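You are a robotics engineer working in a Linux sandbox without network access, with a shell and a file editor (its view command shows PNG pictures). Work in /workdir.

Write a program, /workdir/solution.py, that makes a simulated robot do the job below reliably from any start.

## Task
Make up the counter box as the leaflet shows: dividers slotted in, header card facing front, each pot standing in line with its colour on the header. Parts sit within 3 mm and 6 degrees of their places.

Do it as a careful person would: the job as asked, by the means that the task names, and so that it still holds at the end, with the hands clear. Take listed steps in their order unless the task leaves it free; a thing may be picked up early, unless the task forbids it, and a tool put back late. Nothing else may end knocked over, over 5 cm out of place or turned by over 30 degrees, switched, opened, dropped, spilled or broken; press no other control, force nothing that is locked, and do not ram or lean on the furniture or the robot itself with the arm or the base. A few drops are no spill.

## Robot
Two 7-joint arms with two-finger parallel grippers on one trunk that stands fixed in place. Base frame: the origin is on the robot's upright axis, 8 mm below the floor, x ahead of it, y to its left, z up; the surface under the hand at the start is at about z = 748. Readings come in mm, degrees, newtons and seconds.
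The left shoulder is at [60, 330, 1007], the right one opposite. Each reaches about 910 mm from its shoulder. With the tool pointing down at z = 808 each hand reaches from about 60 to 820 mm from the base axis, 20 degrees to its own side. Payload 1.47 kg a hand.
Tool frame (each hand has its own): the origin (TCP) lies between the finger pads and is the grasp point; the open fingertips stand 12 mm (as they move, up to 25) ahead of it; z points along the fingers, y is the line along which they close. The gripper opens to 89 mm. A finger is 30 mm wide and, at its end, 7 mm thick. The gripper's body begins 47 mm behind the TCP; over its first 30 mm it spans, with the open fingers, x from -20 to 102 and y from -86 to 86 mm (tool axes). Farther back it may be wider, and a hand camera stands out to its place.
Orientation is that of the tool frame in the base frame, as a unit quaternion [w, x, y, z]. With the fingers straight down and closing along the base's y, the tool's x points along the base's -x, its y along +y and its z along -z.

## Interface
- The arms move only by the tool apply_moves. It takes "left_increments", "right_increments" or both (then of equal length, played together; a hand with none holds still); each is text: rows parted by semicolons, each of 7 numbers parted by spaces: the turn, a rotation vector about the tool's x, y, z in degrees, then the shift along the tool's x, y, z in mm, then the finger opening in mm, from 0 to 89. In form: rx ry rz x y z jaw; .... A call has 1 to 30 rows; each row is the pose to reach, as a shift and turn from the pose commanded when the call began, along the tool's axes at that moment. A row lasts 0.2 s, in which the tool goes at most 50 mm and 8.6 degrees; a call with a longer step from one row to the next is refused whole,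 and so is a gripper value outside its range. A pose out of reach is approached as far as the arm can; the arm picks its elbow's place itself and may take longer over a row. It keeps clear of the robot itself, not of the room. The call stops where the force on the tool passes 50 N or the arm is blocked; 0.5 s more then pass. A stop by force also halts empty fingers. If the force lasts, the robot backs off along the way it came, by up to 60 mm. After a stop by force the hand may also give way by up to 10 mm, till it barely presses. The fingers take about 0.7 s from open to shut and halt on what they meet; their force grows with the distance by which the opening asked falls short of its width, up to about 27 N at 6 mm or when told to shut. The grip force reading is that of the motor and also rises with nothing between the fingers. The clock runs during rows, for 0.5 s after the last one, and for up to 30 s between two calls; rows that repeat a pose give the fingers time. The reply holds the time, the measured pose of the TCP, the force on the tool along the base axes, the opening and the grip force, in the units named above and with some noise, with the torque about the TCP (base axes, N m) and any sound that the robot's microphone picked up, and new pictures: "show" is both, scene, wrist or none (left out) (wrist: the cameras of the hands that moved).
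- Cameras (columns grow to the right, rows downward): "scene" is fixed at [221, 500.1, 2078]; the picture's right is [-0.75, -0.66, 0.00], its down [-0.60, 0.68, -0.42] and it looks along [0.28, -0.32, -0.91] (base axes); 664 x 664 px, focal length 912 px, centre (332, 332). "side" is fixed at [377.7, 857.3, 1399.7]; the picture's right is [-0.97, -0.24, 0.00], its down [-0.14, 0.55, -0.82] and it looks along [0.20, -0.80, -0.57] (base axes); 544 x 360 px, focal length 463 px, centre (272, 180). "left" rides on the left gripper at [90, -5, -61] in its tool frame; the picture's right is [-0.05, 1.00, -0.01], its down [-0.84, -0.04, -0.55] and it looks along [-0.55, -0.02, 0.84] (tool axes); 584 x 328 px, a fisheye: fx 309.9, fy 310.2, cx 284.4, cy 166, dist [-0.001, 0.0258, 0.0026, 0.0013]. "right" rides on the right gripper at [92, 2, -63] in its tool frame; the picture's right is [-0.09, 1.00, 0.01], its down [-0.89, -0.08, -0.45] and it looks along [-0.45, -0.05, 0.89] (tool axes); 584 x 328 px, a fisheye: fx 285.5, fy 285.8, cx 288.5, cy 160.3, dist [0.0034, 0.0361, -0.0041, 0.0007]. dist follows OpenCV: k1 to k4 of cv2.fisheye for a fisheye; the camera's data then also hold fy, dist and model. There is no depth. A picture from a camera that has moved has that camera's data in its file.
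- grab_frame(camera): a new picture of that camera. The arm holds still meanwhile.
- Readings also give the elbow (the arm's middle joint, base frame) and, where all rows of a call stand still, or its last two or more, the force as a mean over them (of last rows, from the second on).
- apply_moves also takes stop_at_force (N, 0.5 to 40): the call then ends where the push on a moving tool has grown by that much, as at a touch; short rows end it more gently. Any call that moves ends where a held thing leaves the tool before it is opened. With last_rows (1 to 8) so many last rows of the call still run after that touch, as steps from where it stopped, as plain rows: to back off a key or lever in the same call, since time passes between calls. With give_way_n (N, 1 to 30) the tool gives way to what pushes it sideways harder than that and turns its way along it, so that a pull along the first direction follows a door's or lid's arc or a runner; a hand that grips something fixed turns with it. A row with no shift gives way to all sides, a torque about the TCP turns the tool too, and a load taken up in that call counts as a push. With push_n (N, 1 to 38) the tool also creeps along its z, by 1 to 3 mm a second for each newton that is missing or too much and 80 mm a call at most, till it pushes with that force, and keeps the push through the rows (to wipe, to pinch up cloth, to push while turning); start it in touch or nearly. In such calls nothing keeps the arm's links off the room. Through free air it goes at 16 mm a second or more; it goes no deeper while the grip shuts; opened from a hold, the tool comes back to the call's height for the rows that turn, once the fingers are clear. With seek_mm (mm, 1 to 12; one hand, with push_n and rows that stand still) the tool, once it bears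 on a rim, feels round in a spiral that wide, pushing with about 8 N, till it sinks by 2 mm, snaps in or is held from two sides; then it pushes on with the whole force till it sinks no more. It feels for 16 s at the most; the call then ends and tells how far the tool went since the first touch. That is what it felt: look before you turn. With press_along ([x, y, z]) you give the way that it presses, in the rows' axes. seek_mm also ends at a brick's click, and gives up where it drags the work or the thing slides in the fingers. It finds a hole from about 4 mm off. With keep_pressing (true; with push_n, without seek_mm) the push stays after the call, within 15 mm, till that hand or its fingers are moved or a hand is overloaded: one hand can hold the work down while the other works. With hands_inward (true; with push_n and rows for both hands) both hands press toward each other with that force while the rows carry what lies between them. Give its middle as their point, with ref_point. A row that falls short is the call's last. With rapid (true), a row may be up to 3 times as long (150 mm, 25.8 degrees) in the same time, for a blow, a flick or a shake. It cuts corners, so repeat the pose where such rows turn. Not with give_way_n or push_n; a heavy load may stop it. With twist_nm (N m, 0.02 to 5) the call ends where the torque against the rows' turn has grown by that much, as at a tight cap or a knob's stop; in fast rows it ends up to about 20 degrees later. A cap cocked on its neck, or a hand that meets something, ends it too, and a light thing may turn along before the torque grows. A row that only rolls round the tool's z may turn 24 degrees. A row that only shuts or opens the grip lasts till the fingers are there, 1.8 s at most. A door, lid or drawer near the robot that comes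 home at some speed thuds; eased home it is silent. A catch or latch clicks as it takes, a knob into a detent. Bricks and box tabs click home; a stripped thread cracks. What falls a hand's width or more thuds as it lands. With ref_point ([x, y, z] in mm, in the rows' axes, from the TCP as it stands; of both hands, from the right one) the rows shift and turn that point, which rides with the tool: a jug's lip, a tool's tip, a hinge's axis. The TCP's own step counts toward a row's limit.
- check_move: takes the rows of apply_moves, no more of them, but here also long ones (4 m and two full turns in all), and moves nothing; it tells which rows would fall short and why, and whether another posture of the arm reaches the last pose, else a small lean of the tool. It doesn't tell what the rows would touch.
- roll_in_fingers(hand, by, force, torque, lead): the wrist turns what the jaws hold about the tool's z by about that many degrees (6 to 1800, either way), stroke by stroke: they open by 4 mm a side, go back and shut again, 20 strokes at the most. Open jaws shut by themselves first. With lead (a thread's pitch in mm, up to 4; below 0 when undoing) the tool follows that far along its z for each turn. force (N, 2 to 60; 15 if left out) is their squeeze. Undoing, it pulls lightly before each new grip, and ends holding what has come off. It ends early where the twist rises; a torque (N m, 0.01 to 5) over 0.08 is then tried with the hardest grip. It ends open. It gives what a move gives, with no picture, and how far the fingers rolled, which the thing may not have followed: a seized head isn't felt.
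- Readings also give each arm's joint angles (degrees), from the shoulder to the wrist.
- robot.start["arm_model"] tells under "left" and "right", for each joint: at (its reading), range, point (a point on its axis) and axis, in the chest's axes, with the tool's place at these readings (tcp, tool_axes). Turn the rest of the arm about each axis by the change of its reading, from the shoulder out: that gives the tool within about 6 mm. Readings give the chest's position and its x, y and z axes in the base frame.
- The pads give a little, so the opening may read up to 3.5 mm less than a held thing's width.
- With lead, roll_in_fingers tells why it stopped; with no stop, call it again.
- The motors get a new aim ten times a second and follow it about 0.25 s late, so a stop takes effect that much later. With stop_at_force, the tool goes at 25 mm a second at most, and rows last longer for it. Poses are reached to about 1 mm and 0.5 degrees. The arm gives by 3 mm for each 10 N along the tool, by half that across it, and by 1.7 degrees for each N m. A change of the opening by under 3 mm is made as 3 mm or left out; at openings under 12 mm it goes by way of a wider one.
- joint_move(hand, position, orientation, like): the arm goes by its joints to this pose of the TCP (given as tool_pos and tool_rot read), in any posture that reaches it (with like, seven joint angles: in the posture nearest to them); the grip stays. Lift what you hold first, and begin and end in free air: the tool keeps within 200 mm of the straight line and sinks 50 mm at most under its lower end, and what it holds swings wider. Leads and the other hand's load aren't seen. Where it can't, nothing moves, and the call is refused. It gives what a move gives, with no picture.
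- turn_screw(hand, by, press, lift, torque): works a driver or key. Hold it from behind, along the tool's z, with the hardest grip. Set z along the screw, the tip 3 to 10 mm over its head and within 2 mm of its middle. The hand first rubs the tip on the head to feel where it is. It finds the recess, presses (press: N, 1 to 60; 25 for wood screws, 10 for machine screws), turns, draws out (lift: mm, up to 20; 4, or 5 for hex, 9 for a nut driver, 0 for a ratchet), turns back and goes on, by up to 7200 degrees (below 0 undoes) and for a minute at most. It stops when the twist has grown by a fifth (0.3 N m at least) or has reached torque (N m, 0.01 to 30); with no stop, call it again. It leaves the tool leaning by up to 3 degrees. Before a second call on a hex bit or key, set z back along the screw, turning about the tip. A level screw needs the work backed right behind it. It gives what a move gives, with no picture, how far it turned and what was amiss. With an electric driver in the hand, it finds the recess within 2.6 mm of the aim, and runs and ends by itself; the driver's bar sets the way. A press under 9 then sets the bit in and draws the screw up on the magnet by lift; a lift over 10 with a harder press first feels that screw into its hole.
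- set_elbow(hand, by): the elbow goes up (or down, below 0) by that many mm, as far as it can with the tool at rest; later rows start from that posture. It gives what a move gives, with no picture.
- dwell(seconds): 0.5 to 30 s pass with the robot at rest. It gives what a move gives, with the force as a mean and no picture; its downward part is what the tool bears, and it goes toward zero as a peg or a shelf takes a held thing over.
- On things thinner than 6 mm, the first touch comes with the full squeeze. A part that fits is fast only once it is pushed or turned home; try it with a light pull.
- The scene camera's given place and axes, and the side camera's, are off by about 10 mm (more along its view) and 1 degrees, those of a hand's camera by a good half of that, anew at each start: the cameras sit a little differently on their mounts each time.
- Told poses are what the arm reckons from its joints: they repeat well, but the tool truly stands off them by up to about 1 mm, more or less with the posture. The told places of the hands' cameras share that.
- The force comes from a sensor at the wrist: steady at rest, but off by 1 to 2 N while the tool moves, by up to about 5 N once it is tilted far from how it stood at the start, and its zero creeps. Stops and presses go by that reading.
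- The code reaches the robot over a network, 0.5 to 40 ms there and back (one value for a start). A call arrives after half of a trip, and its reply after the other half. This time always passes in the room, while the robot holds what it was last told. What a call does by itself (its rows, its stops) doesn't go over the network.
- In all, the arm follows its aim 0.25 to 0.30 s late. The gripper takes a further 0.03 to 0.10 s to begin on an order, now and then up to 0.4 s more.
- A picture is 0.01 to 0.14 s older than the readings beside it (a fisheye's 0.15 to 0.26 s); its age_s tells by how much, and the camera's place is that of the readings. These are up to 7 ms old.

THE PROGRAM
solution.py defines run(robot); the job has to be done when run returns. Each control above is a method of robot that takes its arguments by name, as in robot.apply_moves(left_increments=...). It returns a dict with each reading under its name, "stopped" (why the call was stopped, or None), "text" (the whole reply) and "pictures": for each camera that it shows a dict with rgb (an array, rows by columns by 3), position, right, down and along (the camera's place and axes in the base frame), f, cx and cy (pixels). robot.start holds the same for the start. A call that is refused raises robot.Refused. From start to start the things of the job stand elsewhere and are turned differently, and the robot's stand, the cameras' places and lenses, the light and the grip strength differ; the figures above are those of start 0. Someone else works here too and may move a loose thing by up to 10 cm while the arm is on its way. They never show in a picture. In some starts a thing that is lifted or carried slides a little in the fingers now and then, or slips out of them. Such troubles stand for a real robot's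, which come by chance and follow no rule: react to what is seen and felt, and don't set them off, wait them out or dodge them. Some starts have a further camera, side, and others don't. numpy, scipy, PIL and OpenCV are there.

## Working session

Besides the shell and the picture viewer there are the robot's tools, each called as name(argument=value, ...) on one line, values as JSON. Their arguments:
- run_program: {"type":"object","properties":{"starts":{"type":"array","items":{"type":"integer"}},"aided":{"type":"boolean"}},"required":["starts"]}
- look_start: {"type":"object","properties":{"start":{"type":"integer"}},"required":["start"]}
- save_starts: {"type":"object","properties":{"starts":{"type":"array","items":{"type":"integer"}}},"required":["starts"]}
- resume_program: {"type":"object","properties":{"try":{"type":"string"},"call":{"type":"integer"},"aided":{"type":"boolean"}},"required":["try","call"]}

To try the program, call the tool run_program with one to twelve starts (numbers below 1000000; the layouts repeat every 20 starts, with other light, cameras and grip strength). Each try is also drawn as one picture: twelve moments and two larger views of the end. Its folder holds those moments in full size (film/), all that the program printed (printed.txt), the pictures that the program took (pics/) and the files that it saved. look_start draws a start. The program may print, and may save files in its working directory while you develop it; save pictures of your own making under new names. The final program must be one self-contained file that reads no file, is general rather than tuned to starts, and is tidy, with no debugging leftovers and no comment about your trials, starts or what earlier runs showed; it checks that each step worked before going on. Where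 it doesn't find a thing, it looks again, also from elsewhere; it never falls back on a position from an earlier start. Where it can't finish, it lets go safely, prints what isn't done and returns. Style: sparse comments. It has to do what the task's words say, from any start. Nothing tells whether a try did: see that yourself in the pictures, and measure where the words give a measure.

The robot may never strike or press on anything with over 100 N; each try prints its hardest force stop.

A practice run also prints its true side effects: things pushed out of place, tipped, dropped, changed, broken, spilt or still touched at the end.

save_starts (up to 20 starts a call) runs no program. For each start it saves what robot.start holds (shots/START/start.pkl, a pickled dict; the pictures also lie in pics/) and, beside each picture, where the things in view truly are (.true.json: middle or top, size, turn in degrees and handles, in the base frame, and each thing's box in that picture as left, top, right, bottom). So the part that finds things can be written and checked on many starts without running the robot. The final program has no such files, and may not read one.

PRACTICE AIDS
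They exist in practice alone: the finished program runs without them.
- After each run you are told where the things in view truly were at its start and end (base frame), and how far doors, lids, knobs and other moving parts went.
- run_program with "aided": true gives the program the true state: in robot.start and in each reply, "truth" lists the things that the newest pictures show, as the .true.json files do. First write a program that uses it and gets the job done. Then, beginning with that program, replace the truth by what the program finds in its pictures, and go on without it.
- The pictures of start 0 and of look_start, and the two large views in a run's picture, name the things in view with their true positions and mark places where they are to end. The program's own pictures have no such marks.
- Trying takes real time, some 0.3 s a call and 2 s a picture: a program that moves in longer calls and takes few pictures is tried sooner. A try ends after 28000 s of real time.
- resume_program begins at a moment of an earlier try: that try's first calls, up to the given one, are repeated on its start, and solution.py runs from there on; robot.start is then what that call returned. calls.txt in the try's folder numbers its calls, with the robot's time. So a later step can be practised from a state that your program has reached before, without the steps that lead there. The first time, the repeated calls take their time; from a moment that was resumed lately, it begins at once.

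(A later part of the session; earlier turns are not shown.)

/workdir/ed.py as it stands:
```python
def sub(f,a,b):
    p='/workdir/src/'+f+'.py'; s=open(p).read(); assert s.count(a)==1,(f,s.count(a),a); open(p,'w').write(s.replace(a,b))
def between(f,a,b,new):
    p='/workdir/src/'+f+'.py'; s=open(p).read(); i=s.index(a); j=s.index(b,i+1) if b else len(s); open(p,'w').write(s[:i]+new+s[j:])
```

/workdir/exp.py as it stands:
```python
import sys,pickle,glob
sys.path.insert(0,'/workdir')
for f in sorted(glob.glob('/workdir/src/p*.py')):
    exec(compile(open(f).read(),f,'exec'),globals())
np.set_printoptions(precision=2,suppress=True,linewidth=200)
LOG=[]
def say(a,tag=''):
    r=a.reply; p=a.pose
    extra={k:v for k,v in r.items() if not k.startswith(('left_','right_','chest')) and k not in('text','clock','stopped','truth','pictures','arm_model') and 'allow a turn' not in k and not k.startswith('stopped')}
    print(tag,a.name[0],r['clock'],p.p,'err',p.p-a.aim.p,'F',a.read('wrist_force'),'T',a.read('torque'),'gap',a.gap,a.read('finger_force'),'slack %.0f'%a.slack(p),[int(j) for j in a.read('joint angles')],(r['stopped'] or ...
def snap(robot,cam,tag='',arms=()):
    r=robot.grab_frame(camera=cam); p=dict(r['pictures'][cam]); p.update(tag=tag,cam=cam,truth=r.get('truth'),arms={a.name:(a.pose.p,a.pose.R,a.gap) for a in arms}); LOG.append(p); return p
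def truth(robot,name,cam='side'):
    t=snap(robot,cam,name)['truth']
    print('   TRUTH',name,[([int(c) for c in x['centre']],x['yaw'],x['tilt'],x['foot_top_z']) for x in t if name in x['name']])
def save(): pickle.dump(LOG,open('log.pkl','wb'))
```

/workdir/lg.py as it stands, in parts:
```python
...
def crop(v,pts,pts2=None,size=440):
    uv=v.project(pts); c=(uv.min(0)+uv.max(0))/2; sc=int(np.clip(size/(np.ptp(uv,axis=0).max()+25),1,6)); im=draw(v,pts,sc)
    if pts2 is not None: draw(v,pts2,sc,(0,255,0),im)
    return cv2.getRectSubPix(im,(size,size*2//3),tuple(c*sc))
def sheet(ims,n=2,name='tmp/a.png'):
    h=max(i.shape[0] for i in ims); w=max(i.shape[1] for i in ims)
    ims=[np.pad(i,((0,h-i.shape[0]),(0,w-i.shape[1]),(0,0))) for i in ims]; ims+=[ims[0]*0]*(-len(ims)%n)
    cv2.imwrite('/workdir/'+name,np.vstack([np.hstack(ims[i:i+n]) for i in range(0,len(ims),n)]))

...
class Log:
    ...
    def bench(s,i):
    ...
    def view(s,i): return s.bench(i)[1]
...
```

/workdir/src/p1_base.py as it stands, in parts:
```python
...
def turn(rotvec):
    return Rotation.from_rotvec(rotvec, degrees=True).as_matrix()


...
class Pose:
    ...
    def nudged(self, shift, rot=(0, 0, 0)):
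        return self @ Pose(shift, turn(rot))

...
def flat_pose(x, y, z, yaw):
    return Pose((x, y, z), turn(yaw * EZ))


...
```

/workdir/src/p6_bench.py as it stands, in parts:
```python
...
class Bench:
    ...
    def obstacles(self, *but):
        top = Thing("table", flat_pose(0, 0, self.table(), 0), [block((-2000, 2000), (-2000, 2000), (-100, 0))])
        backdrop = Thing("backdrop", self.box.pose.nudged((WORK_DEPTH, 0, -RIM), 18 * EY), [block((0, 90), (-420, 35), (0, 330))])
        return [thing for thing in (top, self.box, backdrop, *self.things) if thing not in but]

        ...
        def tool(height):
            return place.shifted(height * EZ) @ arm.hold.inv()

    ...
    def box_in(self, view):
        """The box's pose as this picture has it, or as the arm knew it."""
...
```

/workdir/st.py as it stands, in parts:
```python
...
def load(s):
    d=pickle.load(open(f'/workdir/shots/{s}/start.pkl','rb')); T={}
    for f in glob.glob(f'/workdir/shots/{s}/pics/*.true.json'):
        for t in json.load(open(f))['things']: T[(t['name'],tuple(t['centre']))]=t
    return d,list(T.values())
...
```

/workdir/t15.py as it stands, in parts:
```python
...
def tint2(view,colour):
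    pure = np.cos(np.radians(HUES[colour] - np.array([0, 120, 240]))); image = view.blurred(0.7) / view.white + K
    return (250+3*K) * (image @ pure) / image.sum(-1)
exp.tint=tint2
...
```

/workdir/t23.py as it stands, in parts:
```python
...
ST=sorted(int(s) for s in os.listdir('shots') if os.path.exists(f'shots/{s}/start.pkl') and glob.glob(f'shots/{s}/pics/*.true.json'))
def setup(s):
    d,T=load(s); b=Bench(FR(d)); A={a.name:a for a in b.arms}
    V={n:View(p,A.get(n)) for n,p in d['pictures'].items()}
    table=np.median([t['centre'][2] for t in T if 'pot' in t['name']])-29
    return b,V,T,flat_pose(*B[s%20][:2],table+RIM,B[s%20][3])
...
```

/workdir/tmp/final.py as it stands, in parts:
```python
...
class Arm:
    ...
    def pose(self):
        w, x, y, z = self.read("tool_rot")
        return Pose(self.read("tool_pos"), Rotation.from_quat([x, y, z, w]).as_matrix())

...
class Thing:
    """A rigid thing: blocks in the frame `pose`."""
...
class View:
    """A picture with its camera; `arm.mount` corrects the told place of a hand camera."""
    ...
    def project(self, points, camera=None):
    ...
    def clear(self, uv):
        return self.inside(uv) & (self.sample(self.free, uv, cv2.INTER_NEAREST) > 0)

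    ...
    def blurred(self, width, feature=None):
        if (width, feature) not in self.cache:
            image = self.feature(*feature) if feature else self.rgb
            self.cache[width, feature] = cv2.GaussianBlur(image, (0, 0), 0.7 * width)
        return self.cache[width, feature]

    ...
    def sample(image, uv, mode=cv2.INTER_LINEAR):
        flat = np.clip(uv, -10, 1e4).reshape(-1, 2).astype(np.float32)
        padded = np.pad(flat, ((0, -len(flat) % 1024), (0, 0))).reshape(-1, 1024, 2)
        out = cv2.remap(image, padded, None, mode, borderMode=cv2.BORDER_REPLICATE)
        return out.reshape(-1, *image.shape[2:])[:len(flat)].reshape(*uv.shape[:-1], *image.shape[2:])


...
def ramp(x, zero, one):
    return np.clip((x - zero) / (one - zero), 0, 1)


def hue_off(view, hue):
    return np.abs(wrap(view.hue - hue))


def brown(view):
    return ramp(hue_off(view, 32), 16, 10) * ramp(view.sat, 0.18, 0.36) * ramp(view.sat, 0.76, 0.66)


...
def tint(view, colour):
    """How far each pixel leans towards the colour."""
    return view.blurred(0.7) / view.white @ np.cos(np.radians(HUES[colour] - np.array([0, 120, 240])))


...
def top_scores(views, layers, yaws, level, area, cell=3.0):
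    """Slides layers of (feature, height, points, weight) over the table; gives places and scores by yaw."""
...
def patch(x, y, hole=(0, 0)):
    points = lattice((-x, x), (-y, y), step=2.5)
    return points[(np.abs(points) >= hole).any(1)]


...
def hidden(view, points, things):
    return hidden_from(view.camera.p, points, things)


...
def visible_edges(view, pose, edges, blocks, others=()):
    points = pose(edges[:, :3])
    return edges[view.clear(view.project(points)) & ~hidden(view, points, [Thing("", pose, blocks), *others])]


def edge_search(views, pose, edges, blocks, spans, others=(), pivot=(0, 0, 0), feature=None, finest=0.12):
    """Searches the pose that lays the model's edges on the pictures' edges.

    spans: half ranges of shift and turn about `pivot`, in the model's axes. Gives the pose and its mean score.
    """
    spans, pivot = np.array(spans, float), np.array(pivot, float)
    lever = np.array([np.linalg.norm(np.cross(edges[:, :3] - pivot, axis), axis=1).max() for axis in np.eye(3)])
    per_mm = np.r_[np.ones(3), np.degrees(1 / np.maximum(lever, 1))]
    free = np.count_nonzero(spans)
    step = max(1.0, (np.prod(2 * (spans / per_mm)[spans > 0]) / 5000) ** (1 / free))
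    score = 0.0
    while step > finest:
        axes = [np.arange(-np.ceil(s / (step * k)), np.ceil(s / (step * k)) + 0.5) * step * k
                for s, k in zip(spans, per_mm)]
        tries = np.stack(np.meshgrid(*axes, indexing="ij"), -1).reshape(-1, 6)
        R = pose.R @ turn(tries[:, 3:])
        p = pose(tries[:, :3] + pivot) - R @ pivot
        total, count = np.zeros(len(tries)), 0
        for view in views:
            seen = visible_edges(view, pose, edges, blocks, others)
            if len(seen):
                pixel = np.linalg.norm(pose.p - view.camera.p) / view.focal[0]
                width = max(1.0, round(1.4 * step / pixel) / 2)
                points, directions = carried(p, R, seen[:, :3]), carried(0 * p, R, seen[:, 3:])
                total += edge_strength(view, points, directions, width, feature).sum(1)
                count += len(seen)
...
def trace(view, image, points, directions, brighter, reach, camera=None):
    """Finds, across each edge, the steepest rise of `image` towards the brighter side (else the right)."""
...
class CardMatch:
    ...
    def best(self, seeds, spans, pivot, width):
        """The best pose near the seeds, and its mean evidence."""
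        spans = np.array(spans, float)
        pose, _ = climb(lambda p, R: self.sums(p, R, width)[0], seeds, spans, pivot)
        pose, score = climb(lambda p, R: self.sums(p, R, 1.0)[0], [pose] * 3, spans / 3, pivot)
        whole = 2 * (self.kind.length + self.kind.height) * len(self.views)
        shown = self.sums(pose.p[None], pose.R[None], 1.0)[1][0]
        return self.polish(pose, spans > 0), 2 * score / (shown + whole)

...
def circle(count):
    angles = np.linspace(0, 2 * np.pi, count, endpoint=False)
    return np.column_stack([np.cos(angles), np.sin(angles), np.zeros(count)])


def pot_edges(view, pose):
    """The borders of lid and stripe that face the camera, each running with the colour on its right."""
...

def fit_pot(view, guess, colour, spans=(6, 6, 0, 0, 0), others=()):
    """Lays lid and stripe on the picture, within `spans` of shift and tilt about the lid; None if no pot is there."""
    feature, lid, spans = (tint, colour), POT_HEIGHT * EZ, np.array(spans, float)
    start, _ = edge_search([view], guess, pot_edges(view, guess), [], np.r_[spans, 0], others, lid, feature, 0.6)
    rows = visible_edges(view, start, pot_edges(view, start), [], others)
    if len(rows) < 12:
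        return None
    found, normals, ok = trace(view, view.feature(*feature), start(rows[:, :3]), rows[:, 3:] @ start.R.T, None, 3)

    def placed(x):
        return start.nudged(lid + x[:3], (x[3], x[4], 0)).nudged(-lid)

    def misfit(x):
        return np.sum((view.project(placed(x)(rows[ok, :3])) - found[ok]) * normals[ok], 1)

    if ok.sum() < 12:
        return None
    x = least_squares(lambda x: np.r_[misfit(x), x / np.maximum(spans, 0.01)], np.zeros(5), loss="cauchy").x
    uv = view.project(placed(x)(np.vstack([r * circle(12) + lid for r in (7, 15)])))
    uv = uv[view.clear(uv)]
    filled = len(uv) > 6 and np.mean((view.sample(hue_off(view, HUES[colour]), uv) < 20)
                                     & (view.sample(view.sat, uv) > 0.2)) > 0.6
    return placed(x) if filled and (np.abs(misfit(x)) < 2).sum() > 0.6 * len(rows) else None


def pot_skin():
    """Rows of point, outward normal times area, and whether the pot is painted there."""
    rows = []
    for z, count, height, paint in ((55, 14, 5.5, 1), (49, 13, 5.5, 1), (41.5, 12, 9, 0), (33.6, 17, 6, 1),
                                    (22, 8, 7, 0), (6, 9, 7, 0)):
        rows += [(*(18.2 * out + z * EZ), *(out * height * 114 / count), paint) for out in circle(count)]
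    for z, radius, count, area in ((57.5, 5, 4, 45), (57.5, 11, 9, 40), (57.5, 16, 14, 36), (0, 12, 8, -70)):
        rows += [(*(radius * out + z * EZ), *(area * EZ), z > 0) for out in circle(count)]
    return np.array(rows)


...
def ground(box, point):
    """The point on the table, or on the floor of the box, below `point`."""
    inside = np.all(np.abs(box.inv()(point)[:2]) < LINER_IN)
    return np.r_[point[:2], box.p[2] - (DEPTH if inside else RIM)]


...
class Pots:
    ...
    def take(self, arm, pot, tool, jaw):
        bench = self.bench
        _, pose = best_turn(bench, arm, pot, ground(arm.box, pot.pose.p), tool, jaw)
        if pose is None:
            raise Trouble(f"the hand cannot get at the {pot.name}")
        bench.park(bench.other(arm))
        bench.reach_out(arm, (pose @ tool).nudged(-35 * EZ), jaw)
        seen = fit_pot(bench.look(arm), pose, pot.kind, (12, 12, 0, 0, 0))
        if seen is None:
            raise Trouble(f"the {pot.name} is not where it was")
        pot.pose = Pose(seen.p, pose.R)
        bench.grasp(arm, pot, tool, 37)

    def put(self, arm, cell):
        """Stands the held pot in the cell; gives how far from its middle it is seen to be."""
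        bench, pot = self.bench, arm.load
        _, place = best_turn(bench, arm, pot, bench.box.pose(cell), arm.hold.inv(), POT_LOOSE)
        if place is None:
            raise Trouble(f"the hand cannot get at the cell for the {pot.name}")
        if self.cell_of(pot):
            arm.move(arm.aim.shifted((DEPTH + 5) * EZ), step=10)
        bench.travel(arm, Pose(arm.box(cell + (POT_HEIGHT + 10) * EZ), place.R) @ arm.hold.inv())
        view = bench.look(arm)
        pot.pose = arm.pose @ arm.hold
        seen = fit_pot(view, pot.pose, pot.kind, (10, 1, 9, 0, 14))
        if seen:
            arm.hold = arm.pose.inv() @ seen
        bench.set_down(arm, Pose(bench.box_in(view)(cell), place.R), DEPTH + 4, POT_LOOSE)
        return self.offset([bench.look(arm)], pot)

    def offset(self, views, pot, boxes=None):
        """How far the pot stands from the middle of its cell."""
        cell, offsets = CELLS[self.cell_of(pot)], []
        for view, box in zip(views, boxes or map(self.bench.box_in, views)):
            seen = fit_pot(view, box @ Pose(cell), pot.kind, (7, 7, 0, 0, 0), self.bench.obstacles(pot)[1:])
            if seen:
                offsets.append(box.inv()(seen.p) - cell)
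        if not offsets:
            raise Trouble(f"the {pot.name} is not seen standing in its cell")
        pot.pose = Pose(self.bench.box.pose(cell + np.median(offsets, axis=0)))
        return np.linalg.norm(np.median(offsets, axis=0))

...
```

View /workdir/tmp/a.png

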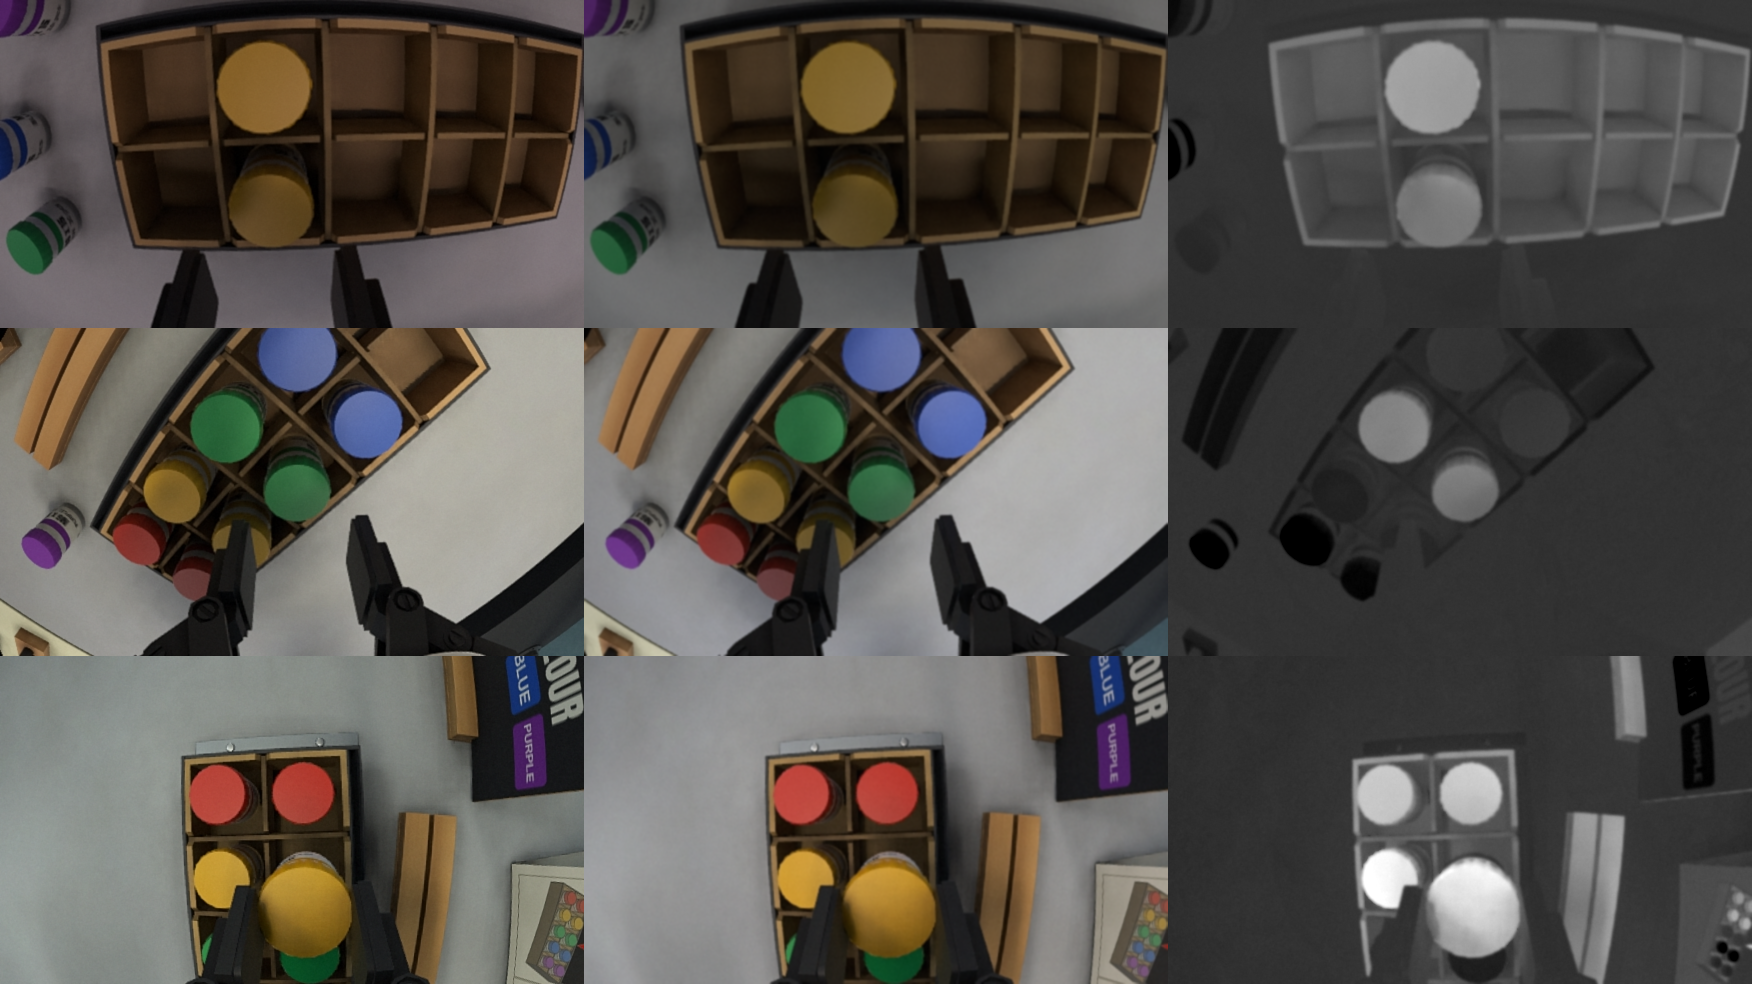

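```bash
cd /workdir && cat > t26.py <<'E'
"""collects pot pictures with truth into one small set"""
from lg import *
import io,contextlib
out=[]
for d in sorted(glob.glob('runs/01[1-9]*/log.pkl')+glob.glob('runs/0[2-9]*/log.pkl')):
    run=d.split('/')[1]; L=Log(run)
    ends=[p for p in L.L[:-1] if p.get('truth') and sum('divider' in t['name'] for t in p['truth'])==5 and p['tag']=='put']
    if not ends: continue
    end=ends[-1]['truth']; b,_=L.bench(len(L)-1)
    o=np.mean([t['centre'] for t in end if 'divider' in t['name']],0); true=flat_pose(*o[:2],o[2]-19+DEPTH,b.arms[1].box.yaw)
    for i in range(15,len(L)):
        p=L.L[i]
        if p['tag'] not in('put','take') or not p['truth']: continue
        b,v=L.bench(i); pots=[t for t in v.truth if 'pot' in t['name']]
        if not pots: continue
        t=min(pots,key=lambda t:np.linalg.norm(v.tool(50*EZ)-t['centre']))
        if np.linalg.norm(v.tool(50*EZ)-t['centre'])>50: continue
        kind='hand' if p['hold'] else 'placed' if p['tag']=='put' else 'hover'
        mine=min([u for u in b.things if u.kind==t['name'].split()[0]],key=lambda u:np.linalg.norm(u.pose.p-t['centre']),default=None)
        if mine is None: continue
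        c=(v.arm.box@true.inv())(t['centre'])
        guess=v.tool@v.arm.hold if kind=='hand' else Pose(ground(v.arm.box,mine.pose.p),mine.pose.R)
        if kind=='placed':
            with contextlib.redirect_stdout(io.StringIO()): box=b.box_in(v)
            l=true.inv()(t['centre']); c=box(l); guess=box@Pose([ROW*np.sign(l[0]),PITCH*round(l[1]/PITCH),-DEPTH])
        q={k:x for k,x in p.items() if k not in('truth','things')}
        out.append(dict(run=run,i=i,kind=kind,pic=q,mount=v.arm.mount,guess=(guess.p,guess.R),true=c,tilt=t['tilt'],colour=t['name'].split()[0],others=[(u.name,u.pose.p,u.pose.R,u.blocks) for u in b.obstacles(mine)[1:]]))
pickle.dump(out,open('tmp/potset.pkl','wb')); print(len(out))
E
cat > t27.py <<'E'
from lg import *
import exp
D=pickle.load(open('tmp/potset.pkl','rb'))
def view_of(e):
    p=dict(e['pic']); p['rgb']=cv2.imdecode(p['rgb'],1); pp,R,g=p['arms'][p['cam']]
    return View(p,types.SimpleNamespace(pose=Pose(pp,R),gap=g,mount=e['mount']))
SP=dict(hand=(10,1,9,0,14),placed=(7,7,0,0,0),hover=(12,12,0,0,0))
def test(fit,show=True,kinds=SP):
    E={}; ims=[]
    for e in D:
        if e['kind'] not in kinds: continue
        v=view_of(e); g=Pose(*e['guess']); others=[Thing(n,Pose(p,R),b) for n,p,R,b in e['others']] if e['kind']=='placed' else ()
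        off=g.inv()(e['true'])-29*EZ
        if np.linalg.norm(off)>15 or e['tilt']>3 and e['kind']!='hand':
            if fit(v,g,e['colour'],SP[e['kind']],others): print('false',e['run'],e['i'],off,e['tilt'])
            continue
        s=fit(v,g,e['colour'],SP[e['kind']],others); k=e['kind']+' gold'*(e['colour']=='gold')
        err=s and np.r_[g.R.T@(s(29*EZ)-e['true']),s.tilt-e['tilt']]
        E.setdefault(k,[]).append(err if s else None)
        if not s or np.abs(err).max()>3:
            if show: print('  ',k,e['run'],e['i'],err,'true',off,e['tilt'])
            ims.append(crop(v,(s or g)(pot_edges(v,s or g)[:,:3]),size=300))
    for k,v in sorted(E.items()):
        a=np.array([x for x in v if x is not None]); print(k.ljust(12),len(v),'fail',len(v)-len(a),'mean',a.mean(0),'sd',a.std(0),'max',np.abs(a).max(0))
    if ims: sheet(ims[:25],5)
if __name__=='__main__':
    H=[e for e in D if e['kind']=='hand']; print('tilts',sorted(e['tilt'] for e in H)[-25:])
    test(fit_pot)
E
time python t26.py; ls -la tmp/potset.pkl; time python t27.py
```

```text
521
-rw-r--r-- 1 agent agent 141422354 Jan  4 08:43 tmp/potset.pkl
tilts [0, 1, 1, 1, 1, 1, 1, 1, 1, 1, 1, 1, 1, 1, 1, 1, 1, 1, 1, 1, 1, 1, 1, 1, 2]
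   hand gold 011_start0 48 None true [-1.26  0.57  0.42] 0
   hand gold 011_start0 51 [-0.55  0.1  -1.15  6.04] true [-1.32 -0.37 -0.08] 0
   placed 011_start0 70 None true [-0.77  0.1   0.  ] 0
   hand 014_start11 48 [ 1.76 -0.2   3.67  1.2 ] true [ 0.48 -0.19 -0.18] 0
   placed 014_start14 52 None true [-0.53 -0.33  0.  ] 0
   hand 014_start6 51 [-2.07 -0.55 -3.85 -0.85] true [ 0.63  0.34 -1.15] 1
   hand 014_start7 48 [ 1.79 -0.22  3.9   1.01] true [-0.44  0.4  -0.59] 0
   hand 014_start8 48 [-0.4   0.19 -3.63 -0.51] true [-1.18 -0.99 -0.07] 1
   placed 015_start2 121 None true [-0.3  -0.29  0.  ] 0
   hover 015_start9 106 None true [-0.14  1.76 -0.4 ] 0
   hover 015_start9 131 None true [-0.42  1.63 -0.4 ] 0
   hover 015_start9 156 None true [-0.07  1.71 -0.4 ] 0
   hover 015_start9 184 None true [ 0.43  1.5  -0.4 ] 0
   hover 015_start9 209 None true [ 0.05  1.66 -0.4 ] 0
   hover 015_start9 234 None true [ 0.2   1.32 -0.4 ] 0
   hover 015_start9 259 None true [-0.17  1.63 -0.4 ] 0
   hover 015_start9 284 None true [ 0.2   1.17 -0.4 ] 0
   hand 016_start101 79 [-3.27  0.36 -1.8   5.82] true [-0.24 -0.33 -1.77] 0
   hand 016_start102 54 None true [ 0.08  0.28 -0.79] 0
   hand 016_start102 57 None true [-0.29 -0.59 -0.27] 0
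   placed 016_start102 70 None true [-0.12  1.02 -0.  ] 0
   hand gold 016_start103 91 [ 2.33 -1.39  3.15  2.18] true [ 0.68  0.33 -0.16] 0
   hand gold 016_start103 94 [-4.61 -1.35  3.5  16.09] true [ 0.17  0.22 -0.  ] 0
   hand gold 016_start103 108 None true [-1.02  0.3  -0.94] 1
   hand gold 016_start104 60 [-0.76 -0.64 -1.98  3.06] true [-2.05  0.19 -0.38] 0
   hand 016_start104 63 [-1.52 -1.37  0.18  5.76] true [ 0.19  0.84 -2.15] 0
   placed gold 016_start113 43 None true [-1.25  0.73 -0.  ] 0
   hand 016_start113 60 [-2.01 -0.92 -1.27  3.3 ] true [0.26 1.03 0.83] 0
   hand 016_start113 75 None true [-0.63 -0.65 -2.19] 0
   hand 016_start113 78 [ 2.62 -0.8   0.18  7.98] true [0.74 0.92 0.56] 1
hand         123 fail 3 mean [ 0.57 -0.48 -0.02  0.61] sd [0.95 0.69 1.04 1.1 ] max [3.27 1.89 3.9  7.98]
hand gold    41 fail 2 mean [ 0.34 -0.58  0.34  1.25] sd [1.1  0.59 1.07 2.65] max [ 4.61  1.62  3.5  16.09]
hover        148 fail 8 mean [ 0.72 -0.25  0.38  0.  ] sd [0.89 0.74 0.09 0.  ] max [2.98 2.51 0.4  0.  ]
hover gold   46 fail 0 mean [ 0.69 -0.31  0.37  0.  ] sd [0.79 0.57 0.11 0.  ] max [2.27 1.63 0.4  0.  ]
placed       123 fail 4 mean [0.25 0.05 0.   0.07] sd [0.53 0.4  0.   0.04] max [1.44 1.09 0.   0.18]
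placed gold  40 fail 1 mean [ 0.16 -0.06  0.    0.08] sd [0.52 0.38 0.   0.04] max [1.27 1.15 0.   0.21]
real	0m11.656s
user	0m10.971s
sys	0m1.020s

real	0m32.899s
user	0m31.584s
sys	0m2.162s
```

View /workdir/tmp/a.png

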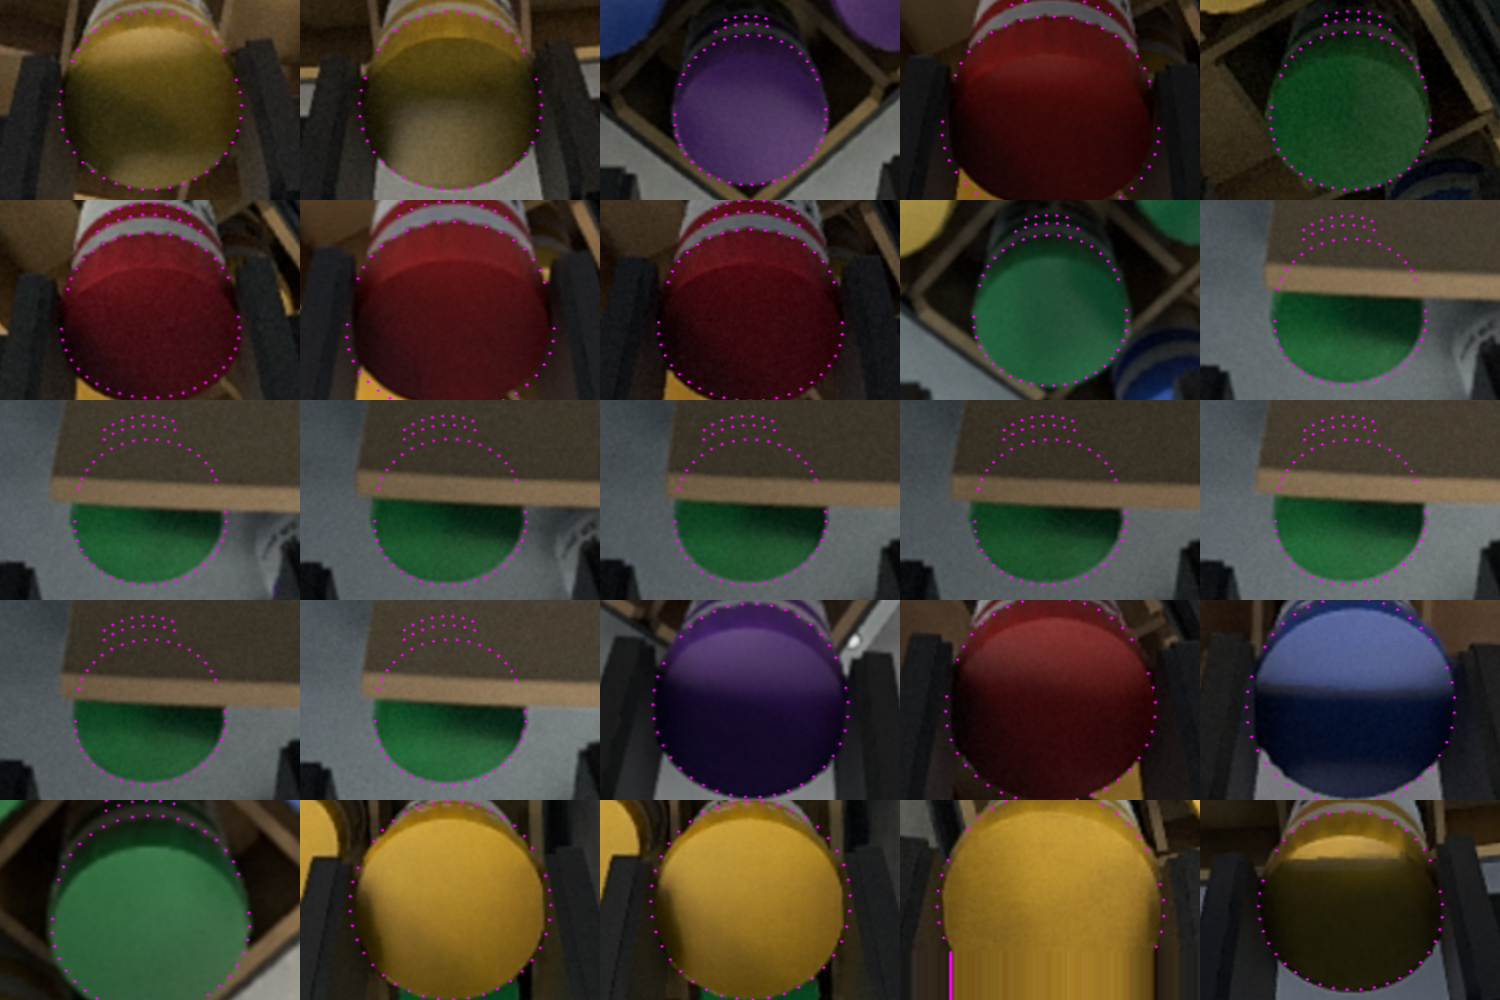

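```bash
cd /workdir && sed -i "s/ if e\['kind'\]=='placed' else ()/ if e['kind']!='hand' else ()/; s/SP=dict.*/SP=dict(hand=(9,1,9),placed=(7,7,0),hover=(12,12,0))/" t27.py && cat > t28.py <<'E'
from t27 import *
def mk(K):
    def t(view,colour):
        pure=np.cos(np.radians(HUES[colour] - np.array([0, 120, 240])))
        return (K+110)*np.log(view.blurred(0.7)/view.white+K)@pure
    return t
def fit(view, guess, colour, spans, others=(),tint=tint,prior=1):
    feature, spans = (tint, colour), np.array(spans, float)
    start, _ = edge_search([view], guess, pot_edges(view, guess), [], np.r_[spans, 0,0,0], others, (0,0,0), feature, 0.6)
    rows = visible_edges(view, start, pot_edges(view, start), [], others)
    if len(rows) < 12: return None
    found, normals, ok = trace(view, view.feature(*feature), start(rows[:, :3]), rows[:, 3:] @ start.R.T, None, 3)
    def misfit(x):
        return np.sum((view.project(guess(rows[ok, :3]+x)) - found[ok]) * normals[ok], 1)
    if ok.sum() < 12: return None
    x = least_squares(lambda x: np.r_[misfit(x), prior*x / np.maximum(spans, 0.01)], guess.inv()(start.p), loss="cauchy").x
    pts=guess(np.vstack([r * circle(12) + POT_HEIGHT*EZ for r in (7, 15)])+x)
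    uv = view.project(pts); uv = uv[view.clear(uv)&~hidden(view,pts,others)]
    filled = len(uv) > 6 and np.mean((view.sample(hue_off(view, HUES[colour]), uv) < 20) & (view.sample(view.sat, uv) > 0.2)) > 0.6
    return guess.nudged(x) if filled and (np.abs(misfit(x)) < 2).sum() > 0.5 * len(rows) else None
H=np.array([Pose(*e['guess']).inv()(e['true'])-29*EZ for e in D if e['kind']=='hand']); print(np.percentile(H,[0,2,10,50,90,98,100],axis=0).T)
for K in map(int,sys.argv[1:]): print(K); test(partial(fit,tint=mk(K)),False)
E
(python t28.py 5000 100 > tmp/o1.txt &  python t28.py 40 15 > tmp/o2.txt; wait); cat tmp/o1.txt tmp/o2.txt
```

```text
[[-3.07 -2.41 -1.81 -0.31  0.84  1.85  2.92]
 [-1.84 -1.23 -0.56  0.21  0.91  1.42  2.08]
 [-4.19 -2.8  -1.4  -0.34  0.54  1.05  1.45]]
5000
hand         123 fail 3 mean [ 0.75 -0.47  0.01  0.08] sd [0.83 0.68 0.8  0.35] max [2.43 1.92 2.84 0.91]
hand gold    41 fail 0 mean [ 0.81 -0.56  0.42  0.07] sd [0.68 0.57 0.97 0.47] max [2.01 1.58 3.15 1.92]
hover        148 fail 0 mean [ 0.73 -0.28  0.38  0.  ] sd [0.87 0.74 0.09 0.  ] max [2.99 2.51 0.4  0.  ]
hover gold   46 fail 0 mean [ 0.69 -0.31  0.37  0.  ] sd [0.79 0.57 0.11 0.  ] max [2.27 1.63 0.4  0.  ]
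placed       123 fail 1 mean [0.25 0.05 0.   0.07] sd [0.53 0.39 0.   0.04] max [1.44 1.13 0.   0.18]
placed gold  40 fail 0 mean [ 0.17 -0.05  0.    0.08] sd [0.5  0.39 0.   0.04] max [1.27 1.15 0.   0.21]
100
hand         123 fail 0 mean [ 0.51 -0.44 -0.3   0.09] sd [0.78 0.69 0.74 0.35] max [2.11 2.18 2.13 0.91]
hand gold    41 fail 0 mean [ 0.45 -0.56 -0.18  0.07] sd [0.69 0.58 0.84 0.47] max [1.72 1.58 2.26 1.92]
hover        148 fail 2 mean [ 0.76 -0.27  0.38  0.  ] sd [0.88 0.74 0.09 0.  ] max [3.07 2.46 0.4  0.  ]
hover gold   46 fail 0 mean [ 0.7  -0.3   0.37  0.  ] sd [0.79 0.56 0.11 0.  ] max [2.29 1.62 0.4  0.  ]
placed       123 fail 0 mean [0.26 0.07 0.   0.07] sd [0.54 0.43 0.   0.04] max [1.45 1.23 0.   0.18]
placed gold  40 fail 0 mean [ 0.12 -0.04  0.    0.08] sd [0.45 0.49 0.   0.04] max [1.36 1.51 0.   0.21]
[[-3.07 -2.41 -1.81 -0.31  0.84  1.85  2.92]
 [-1.84 -1.23 -0.56  0.21  0.91  1.42  2.08]
 [-4.19 -2.8  -1.4  -0.34  0.54  1.05  1.45]]
40
hand         123 fail 0 mean [ 0.42 -0.45 -0.43  0.09] sd [0.79 0.69 0.77 0.35] max [2.05 2.26 2.49 0.91]
hand gold    41 fail 0 mean [ 0.33 -0.55 -0.34  0.07] sd [0.72 0.58 0.87 0.47] max [1.69 1.56 1.82 1.92]
hover        148 fail 2 mean [ 0.76 -0.26  0.38  0.  ] sd [0.88 0.74 0.09 0.  ] max [3.08 2.44 0.4  0.  ]
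hover gold   46 fail 0 mean [ 0.68 -0.3   0.36  0.  ] sd [0.8  0.56 0.11 0.  ] max [2.29 1.63 0.4  0.  ]
placed       123 fail 0 mean [0.26 0.09 0.   0.07] sd [0.57 0.48 0.   0.04] max [1.47 1.42 0.   0.18]
placed gold  40 fail 0 mean [0.09 0.02 0.   0.08] sd [0.48 0.63 0.   0.04] max [1.54 1.57 0.   0.21]
15
hand         123 fail 0 mean [ 0.34 -0.45 -0.57  0.09] sd [0.79 0.68 0.8  0.35] max [1.96 2.1  2.62 0.91]
hand gold    41 fail 0 mean [ 0.2  -0.56 -0.56  0.07] sd [0.73 0.58 0.85 0.47] max [1.72 1.47 1.94 1.92]
hover        148 fail 2 mean [ 0.77 -0.26  0.38  0.  ] sd [0.88 0.75 0.09 0.  ] max [3.11 2.42 0.4  0.  ]
hover gold   46 fail 0 mean [ 0.65 -0.3   0.36  0.  ] sd [0.84 0.59 0.11 0.  ] max [2.29 1.6  0.4  0.  ]
placed       123 fail 1 mean [0.26 0.1  0.   0.07] sd [0.61 0.51 0.   0.04] max [1.52 1.54 0.   0.18]
placed gold  40 fail 0 mean [0.01 0.11 0.   0.08] sd [0.59 0.89 0.   0.04] max [1.64 1.79 0.   0.21]
```

```bash
cd /workdir && python - <<'E'
from ed import *
sub('p4_match','''    return view.blurred(0.7) / view.white @ np.cos(np.radians(HUES[colour] - np.array([0, 120, 240])))''',
'''    pure = np.cos(np.radians(HUES[colour] - np.array([0, 120, 240])))
    return 210 * np.log(view.blurred(0.7) / view.white + 100) @ pure''')
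between('p5_find','def fit_pot','def pot_skin','''def fit_pot(view, guess, colour, spans, others=()):
    """Lays lid and stripe on the picture, shifted by up to `spans`; None if no pot is there."""
    feature = (tint, colour)
    start, _ = edge_search([view], guess, pot_edges(view, guess), [], (*spans, 0, 0, 0), others, feature, 0.6)
    rows = visible_edges(view, start, pot_edges(view, start), [], others)
    if len(rows) < 12:
        return None
    found, normals, ok = trace(view, view.feature(*feature), start(rows[:, :3]), rows[:, 3:] @ start.R.T, None, 3)

    def misfit(shift):
        return np.sum((view.project(guess(rows[ok, :3] + shift)) - found[ok]) * normals[ok], 1)

    shift = least_squares(lambda x: np.r_[misfit(x), x / np.maximum(spans, 0.01)], guess.inv()(start.p), loss="cauchy").x
    lid = guess(np.vstack([r * circle(12) for r in (7, 15)]) + shift + POT_HEIGHT * EZ)
    uv = view.project(lid)
    uv = uv[view.clear(uv) & ~hidden(view, lid, others)]
    filled = len(uv) > 6 and np.mean((view.sample(hue_off(view, HUES[colour]), uv) < 20)
                                     & (view.sample(view.sat, uv) > 0.2)) > 0.6
    return guess.nudged(shift) if filled and (np.abs(misfit(shift)) < 2).sum() > max(9, len(rows) / 2) else None


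''')
sub('p4_match','others=(), pivot=(0, 0, 0), feature=None, finest=0.12):','others=(), feature=None, finest=0.12):')
sub('p4_match','spans: half ranges of shift and turn about `pivot`, in the model','spans: half ranges of shift and turn, in the model')
sub('p4_match','''    spans, pivot = np.array(spans, float), np.array(pivot, float)
    lever = np.array([np.linalg.norm(np.cross(edges[:, :3] - pivot, axis)''','''    spans = np.array(spans, float)
    lever = np.array([np.linalg.norm(np.cross(edges[:, :3], axis)''')
sub('p4_match','''        R = pose.R @ turn(tries[:, 3:])
        p = pose(tries[:, :3] + pivot) - R @ pivot
''','''        p, R = pose(tries[:, :3]), pose.R @ turn(tries[:, 3:])
''')
sub('p9_pots','pot.kind, (12, 12, 0, 0, 0))','pot.kind, (12, 12, 0), bench.obstacles(pot)[1:])')
sub('p9_pots','(10, 1, 9, 0, 14)','(9, 1, 9)')
sub('p9_pots','(7, 7, 0, 0, 0)','(7, 7, 0)')
sub('p4_match','ramp(view.sat, 0.76, 0.66)','ramp(view.sat, 0.84, 0.74)')
E
python t27.py | tail -9; cat > t24.py <<'E'
from t23 import *
ring=lambda a,b:patch(55+b,134+b,(55+a,134+a))
LL={'old':BOX_LAYERS,
 'a':[(BROWN, 0, patch(50, 128), 1.0), (BROWN, 0, ring(8,25), -0.5)],
 'b':[(BROWN, 0, patch(50, 128), 1.0), (BROWN, 0, ring(8,25), -0.5),(DARK,-10,ring(0,20),.5)],
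 'c':[(BROWN, 0, patch(50, 128), 1.0), (BROWN, 0, ring(8,25), -0.7),(DARK,-10,ring(0,20),.5),(VIVID,0,patch(50,128),-.5)],
 'd':[(BROWN, 0, patch(53, 132), 1.0), (BROWN, 0, ring(3,14), -0.5),(DARK,0,ring(0,12),.5)],
}
R={k:[] for k in LL}
for s in ST:
    b,V,T,box=setup(s)
    for k in LL:
      for views in (list(V.values()),[V[k] for k in V if k!='side']):
        yaws=np.arange(-40,41,5); places,sc=top_scores(views,LL[k],yaws,TABLE_GUESS+RIM,WORK_AREA); m=sc.max(0); near=np.linalg.norm(places-box.p[:2],axis=-1)<60; far=np.linalg.norm(places-box.p[:2],axis=-1)>150
        R[k].append([m[near].max(),m[near].max()-m[~near].max(),m[near].max()-m[far].max(),np.linalg.norm(places[near][m[near].argmax()]-box.p[:2]),abs(yaws[sc[:,near].max(1).argmax()]-box.yaw)])
for k in R: print(k,*np.percentile(R[k],[0,5,50,95,100],axis=0).T)
E
time python t24.py
```

```text
   hover 011_start0 65 [3.07 0.86 0.4  0.  ] true [-0.61 -0.09 -0.4 ] 0
   hover 015_start9 131 None true [-0.42  1.63 -0.4 ] 0
   hover 015_start9 209 None true [ 0.05  1.66 -0.4 ] 0
hand         123 fail 0 mean [ 0.51 -0.44 -0.3   0.09] sd [0.78 0.69 0.74 0.35] max [2.11 2.18 2.13 0.91]
hand gold    41 fail 0 mean [ 0.45 -0.56 -0.18  0.07] sd [0.69 0.58 0.84 0.47] max [1.72 1.58 2.26 1.92]
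hover        148 fail 2 mean [ 0.76 -0.27  0.38  0.  ] sd [0.88 0.74 0.09 0.  ] max [3.07 2.46 0.4  0.  ]
hover gold   46 fail 0 mean [ 0.7  -0.3   0.37  0.  ] sd [0.79 0.56 0.11 0.  ] max [2.29 1.62 0.4  0.  ]
placed       123 fail 0 mean [0.26 0.07 0.   0.07] sd [0.54 0.43 0.   0.04] max [1.45 1.23 0.   0.18]
placed gold  40 fail 0 mean [ 0.12 -0.04  0.    0.08] sd [0.45 0.49 0.   0.04] max [1.36 1.51 0.   0.21]
old [0.39 0.47 0.6  0.73 0.79] [-0.    0.11  0.21  0.28  0.35] [0.03 0.12 0.24 0.38 0.48] [ 1.18  3.56 10.7  27.25 36.7 ] [0.11 0.13 1.25 4.76 6.81]
a [0.64 0.74 0.86 0.92 0.93] [-0.01  0.12  0.22  0.25  0.26] [0.04 0.23 0.34 0.43 0.45] [ 1.89  3.35 11.2  28.84 57.3 ] [0.11 0.13 1.   4.76 7.32]
b [0.7  0.83 0.96 1.02 1.05] [-0.01  0.17  0.26  0.3   0.32] [0.1  0.31 0.41 0.53 0.57] [ 0.96  2.94 10.7  28.78 57.3 ] [0.11 0.13 1.   4.33 4.86]
c [0.44 0.65 0.83 0.94 0.97] [-0.01  0.15  0.26  0.32  0.34] [0.01 0.23 0.39 0.51 0.56] [ 0.96  2.67 11.14 28.78 57.63] [0.11 0.13 1.   4.33 4.86]
d [0.67 0.79 0.93 1.04 1.07] [0.   0.13 0.24 0.29 0.32] [0.11 0.31 0.42 0.55 0.63] [ 1.18  2.64 10.32 26.96 36.77] [0.11 0.13 1.2  4.76 5.14]
real	3m16.298s
user	3m18.461s
sys	0m2.841s
```

```bash
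cd /workdir && grep -v "stops so far.: .}" runs/016_start117/out.txt | sed -n 28,100p | cut -c1-150; tail -5 runs/016_start117/out.txt | cut -c1-200;  python lg.py 016_start117 39 40 41 42 43 44
```

```text
   pic 16 sight r call 65 t 91.5 [86, 44, -61, 127, 1, -27, 42]
      rack long divider 0.99 0.5
   plan long divider right 4.1 off -80.0 lean 25.0 tip 0 0 [26, 27, 27, 27]
   pic 17 take r call 69 t 98.0 [0, 59, 21, 55, 6, 60, -78]
      hover 0.52 [ 0.   -1.25  0.  ] 0.3
   drawn r t 103.5 F [-0.6, 1.0, -0.1] gap 2.7 slack 25 [1, 61, 21, 54, 6, 59, -79] 
   pic 18 slot_in r call 77 t 109.9 [-6, 31, 27, 97, 13, 46, -79]
      lock right (78, array([ 0.6 , -0.43, -0.21]), array([-0.19, -0.1 ,  0.  ]))
   pic 19 watch l call 78 t 108.0 [46, -3, -22, 136, 38, 19, 121]
      lock left (115, array([-0.56,  0.49,  0.37]), array([ 0.01,  0.09, -0.15]))
      measure 1 0.16 [-0.12 -0.    0.46] [0.  0.1 0. ]
   inserted 0.0 0.2 r t 117.1 F [-4.2, -0.9, 7.6] gap 2.7 slack 138 [-5, 40, 25, 99, 12, 36, -82] 
   pic 20 watch l call 85 t 108.0 [46, -3, -22, 136, 38, 19, 121]
      lock left (123, array([ 0.06, -0.06,  0.14]), array([ 0.09, -0.  , -0.05]))
      seated 0.45 [0.01 0.   1.13] 0.2
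   plan short divider right 1.1 off 23.0 lean -15.0 tip 0 0 [78, 80, 80, 79]
   pic 21 sight r call 91 t 130.4 [22, 16, -16, 146, 3, -46, 4]
      rack short divider 0.97 0.53
   plan short divider right 1.1 off 23.0 lean -15.0 tip 0 0 [79, 81, 81, 81]
   pic 22 take r call 95 t 135.9 [15, 43, -7, 80, -6, 45, 42]
      hover 0.49 [-0.88  1.25  0.  ] 0.0
   drawn r t 141.6 F [0.5, 0.6, -0.5] gap 2.7 slack 80 [15, 45, -7, 80, -6, 42, 42] 
   pic 23 slot_in r call 103 t 148.3 [39, 40, 0, 77, -12, 52, 49]
   TRUE hold short divider [-2.5  0.1 -1.2] tilt 0
      lock right (127, array([-0.08, -1.05,  0.42]), array([-0.09, -0.29, -0.08]))
   pic 24 watch l call 104 t 145.3 [-20, 7, 18, 112, 36, 60, 81]
   TRUE hold short divider [-2.6  1.1 -1.2] tilt 0
      lock left (81, array([0.1 , 1.27, 1.03]), array([ 0.14,  0.29, -0.16]))
      measure 1 0.02 [ 0.11  0.   -0.43] [-0.    0.46  0.  ]
      measure 2.5 0.02 [ 0.08  0.   -0.38] [-0.    0.49  0.  ]
   inserted 0.0 0.5 r t 157.3 F [-1.5, 2.2, 6.0] gap 2.7 slack 80 [39, 47, 0, 80, -13, 42, 51] 
   pic 25 watch l call 112 t 145.3 [-20, 7, 18, 112, 36, 60, 81]
      lock left (98, array([0.22, 0.92, 1.09]), array([-0.05,  0.1 , -0.14]))
      seated 0.49 [-0.  0. -1.] 1.0
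   plan short divider right 1.1 off 23.0 lean -15.0 tip 0 0 [101, 104, 104, 103]
   plan short divider right 1.1 off 23.0 lean -15.0 tip 0 0 [101, 104, 104, 103]
   pic 26 take r call 114 t 165.0 [14, 38, -8, 88, -5, 41, 39]
      hover 0.52 [0.25 0.12 0.  ] 0.0
   ## call 118 apply_moves 170.3 stopped in row 5 (right hand): the held thing left the tool; the commanded pose is now the measured one {}
TROUBLE the short divider slipped out of the fingers
   pic 27 views_round r call 124 t 178.7 [83, 53, -41, 74, -32, 71, 109]
   pic 28 views_round r call 128 t 182.8 [23, 14, 7, 114, -30, 18, 39]
   pic 29 views_round r call 131 t 187.6 [-52, 44, 70, 117, 43, 29, -111]
   pic 30 overview r call 135 t 193.2 [60, 20, -36, 120, 42, -12, -20]
   pic 31 overview r call 138 t 196.3 [9, -1, -9, 132, -2, 2, 2]
   pic 32 overview r call 141 t 198.7 [12, -25, 1, 147, -12, 23, 19]
   pic 33 views_round l call 146 t 207.3 [-23, 26, 32, 112, 69, 48, -124]
   pic 34 views_round l call 150 t 213.1 [4, 14, 26, 116, -36, 20, 41]
   pic 35 views_round l call 153 t 216.5 [75, 46, -25, 78, -45, 74, 117]
   pic 36 overview l call 157 t 221.5 [57, 21, -39, 120, 18, -10, 0]
   pic 37 overview l call 160 t 225.6 [-52, 9, 50, 124, -30, 6, 23]
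   pic 38 overview l call 163 t 228.7 [8, -22, 1, 145, -7, 23, 12]
      rack header card 0.93 0.61
      rack short divider 0.92 0.51
      match gold 3 [(2373, 0.59), (2090, 0.62)] [538. 311. 769.] 0
      match gold 3 [(2534, 0.67), (2260, 0.72)] [538. 311. 769.] 0
      match gold 2 [(1705, 0.66), (47, 0.08)] [538. 311. 769.] 0
      match gold 3 [(2543, 0.67), (1578, 0.47)] [538. 311. 769.] 0
      match gold 4 [(-2311, -0.43), (441, 0.24)] [ 779. -248.  727.] 8
      match gold 3 [(1122, 0.4), (98, 0.17)] [537. 317. 769.] 0
   pic 39 views_round l call 166 t 241.0 [9, 72, 44, 59, 54, 20, -110]
   pic 40 views_round l call 170 t 246.6 [51, 61, -15, 63, 3, 7, 14]
   pic 41 views_round l call 174 t 252.1 [79, 78, -52, 61, -59, 24, 125]
   pic 42 views_round r call 180 t 262.6 [57, 51, -40, 87, -42, 53, 115]
   pic 43 views_round r call 184 t 267.5 [-23, 27, 28, 109, -45, 13, 36]
   pic 44 views_round r call 188 t 273.2 [-50, 47, 41, 95, 49, 49, -118]
      card short divider [ 874. -305.  776.] 105 0.1
      card short divider [ 753. -277.  764.] 179 0.09
      card short divider [ 895. -366.  798.] 101 0.01
      card short divider [639. -88. 800.] 81 0.03
      ways [23.4 23.4 23.4 23.4]
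   rescue: card at [ 874. -305.  776.] 82 75
TROUBLE no hand can get at the short divider
   ## call 527 joint_move 775.4  {'stops so far': 5}
   ## call 528 apply_moves 776.7 stopped in row 4 (left hand): the arm was blocked (forearm on something outside); the commanded pose is now the measured one {'the left forearm leant on something, up 
TROUBLE the left arm was stopped on its way: stopped in row 4 (left hand): the arm was blocked (forearm on something outside); the commanded pose is now the measured one
Stopped: the left arm was stopped on its way: stopped in row 4 (left hand): the arm was blocked (forearm on something outside); the commanded pose is now the measured one. Not done: short divider 2, s
END ok BAD long 224.6 short 220.9 head 367.0/2deg pot 539.8 pots 10
```

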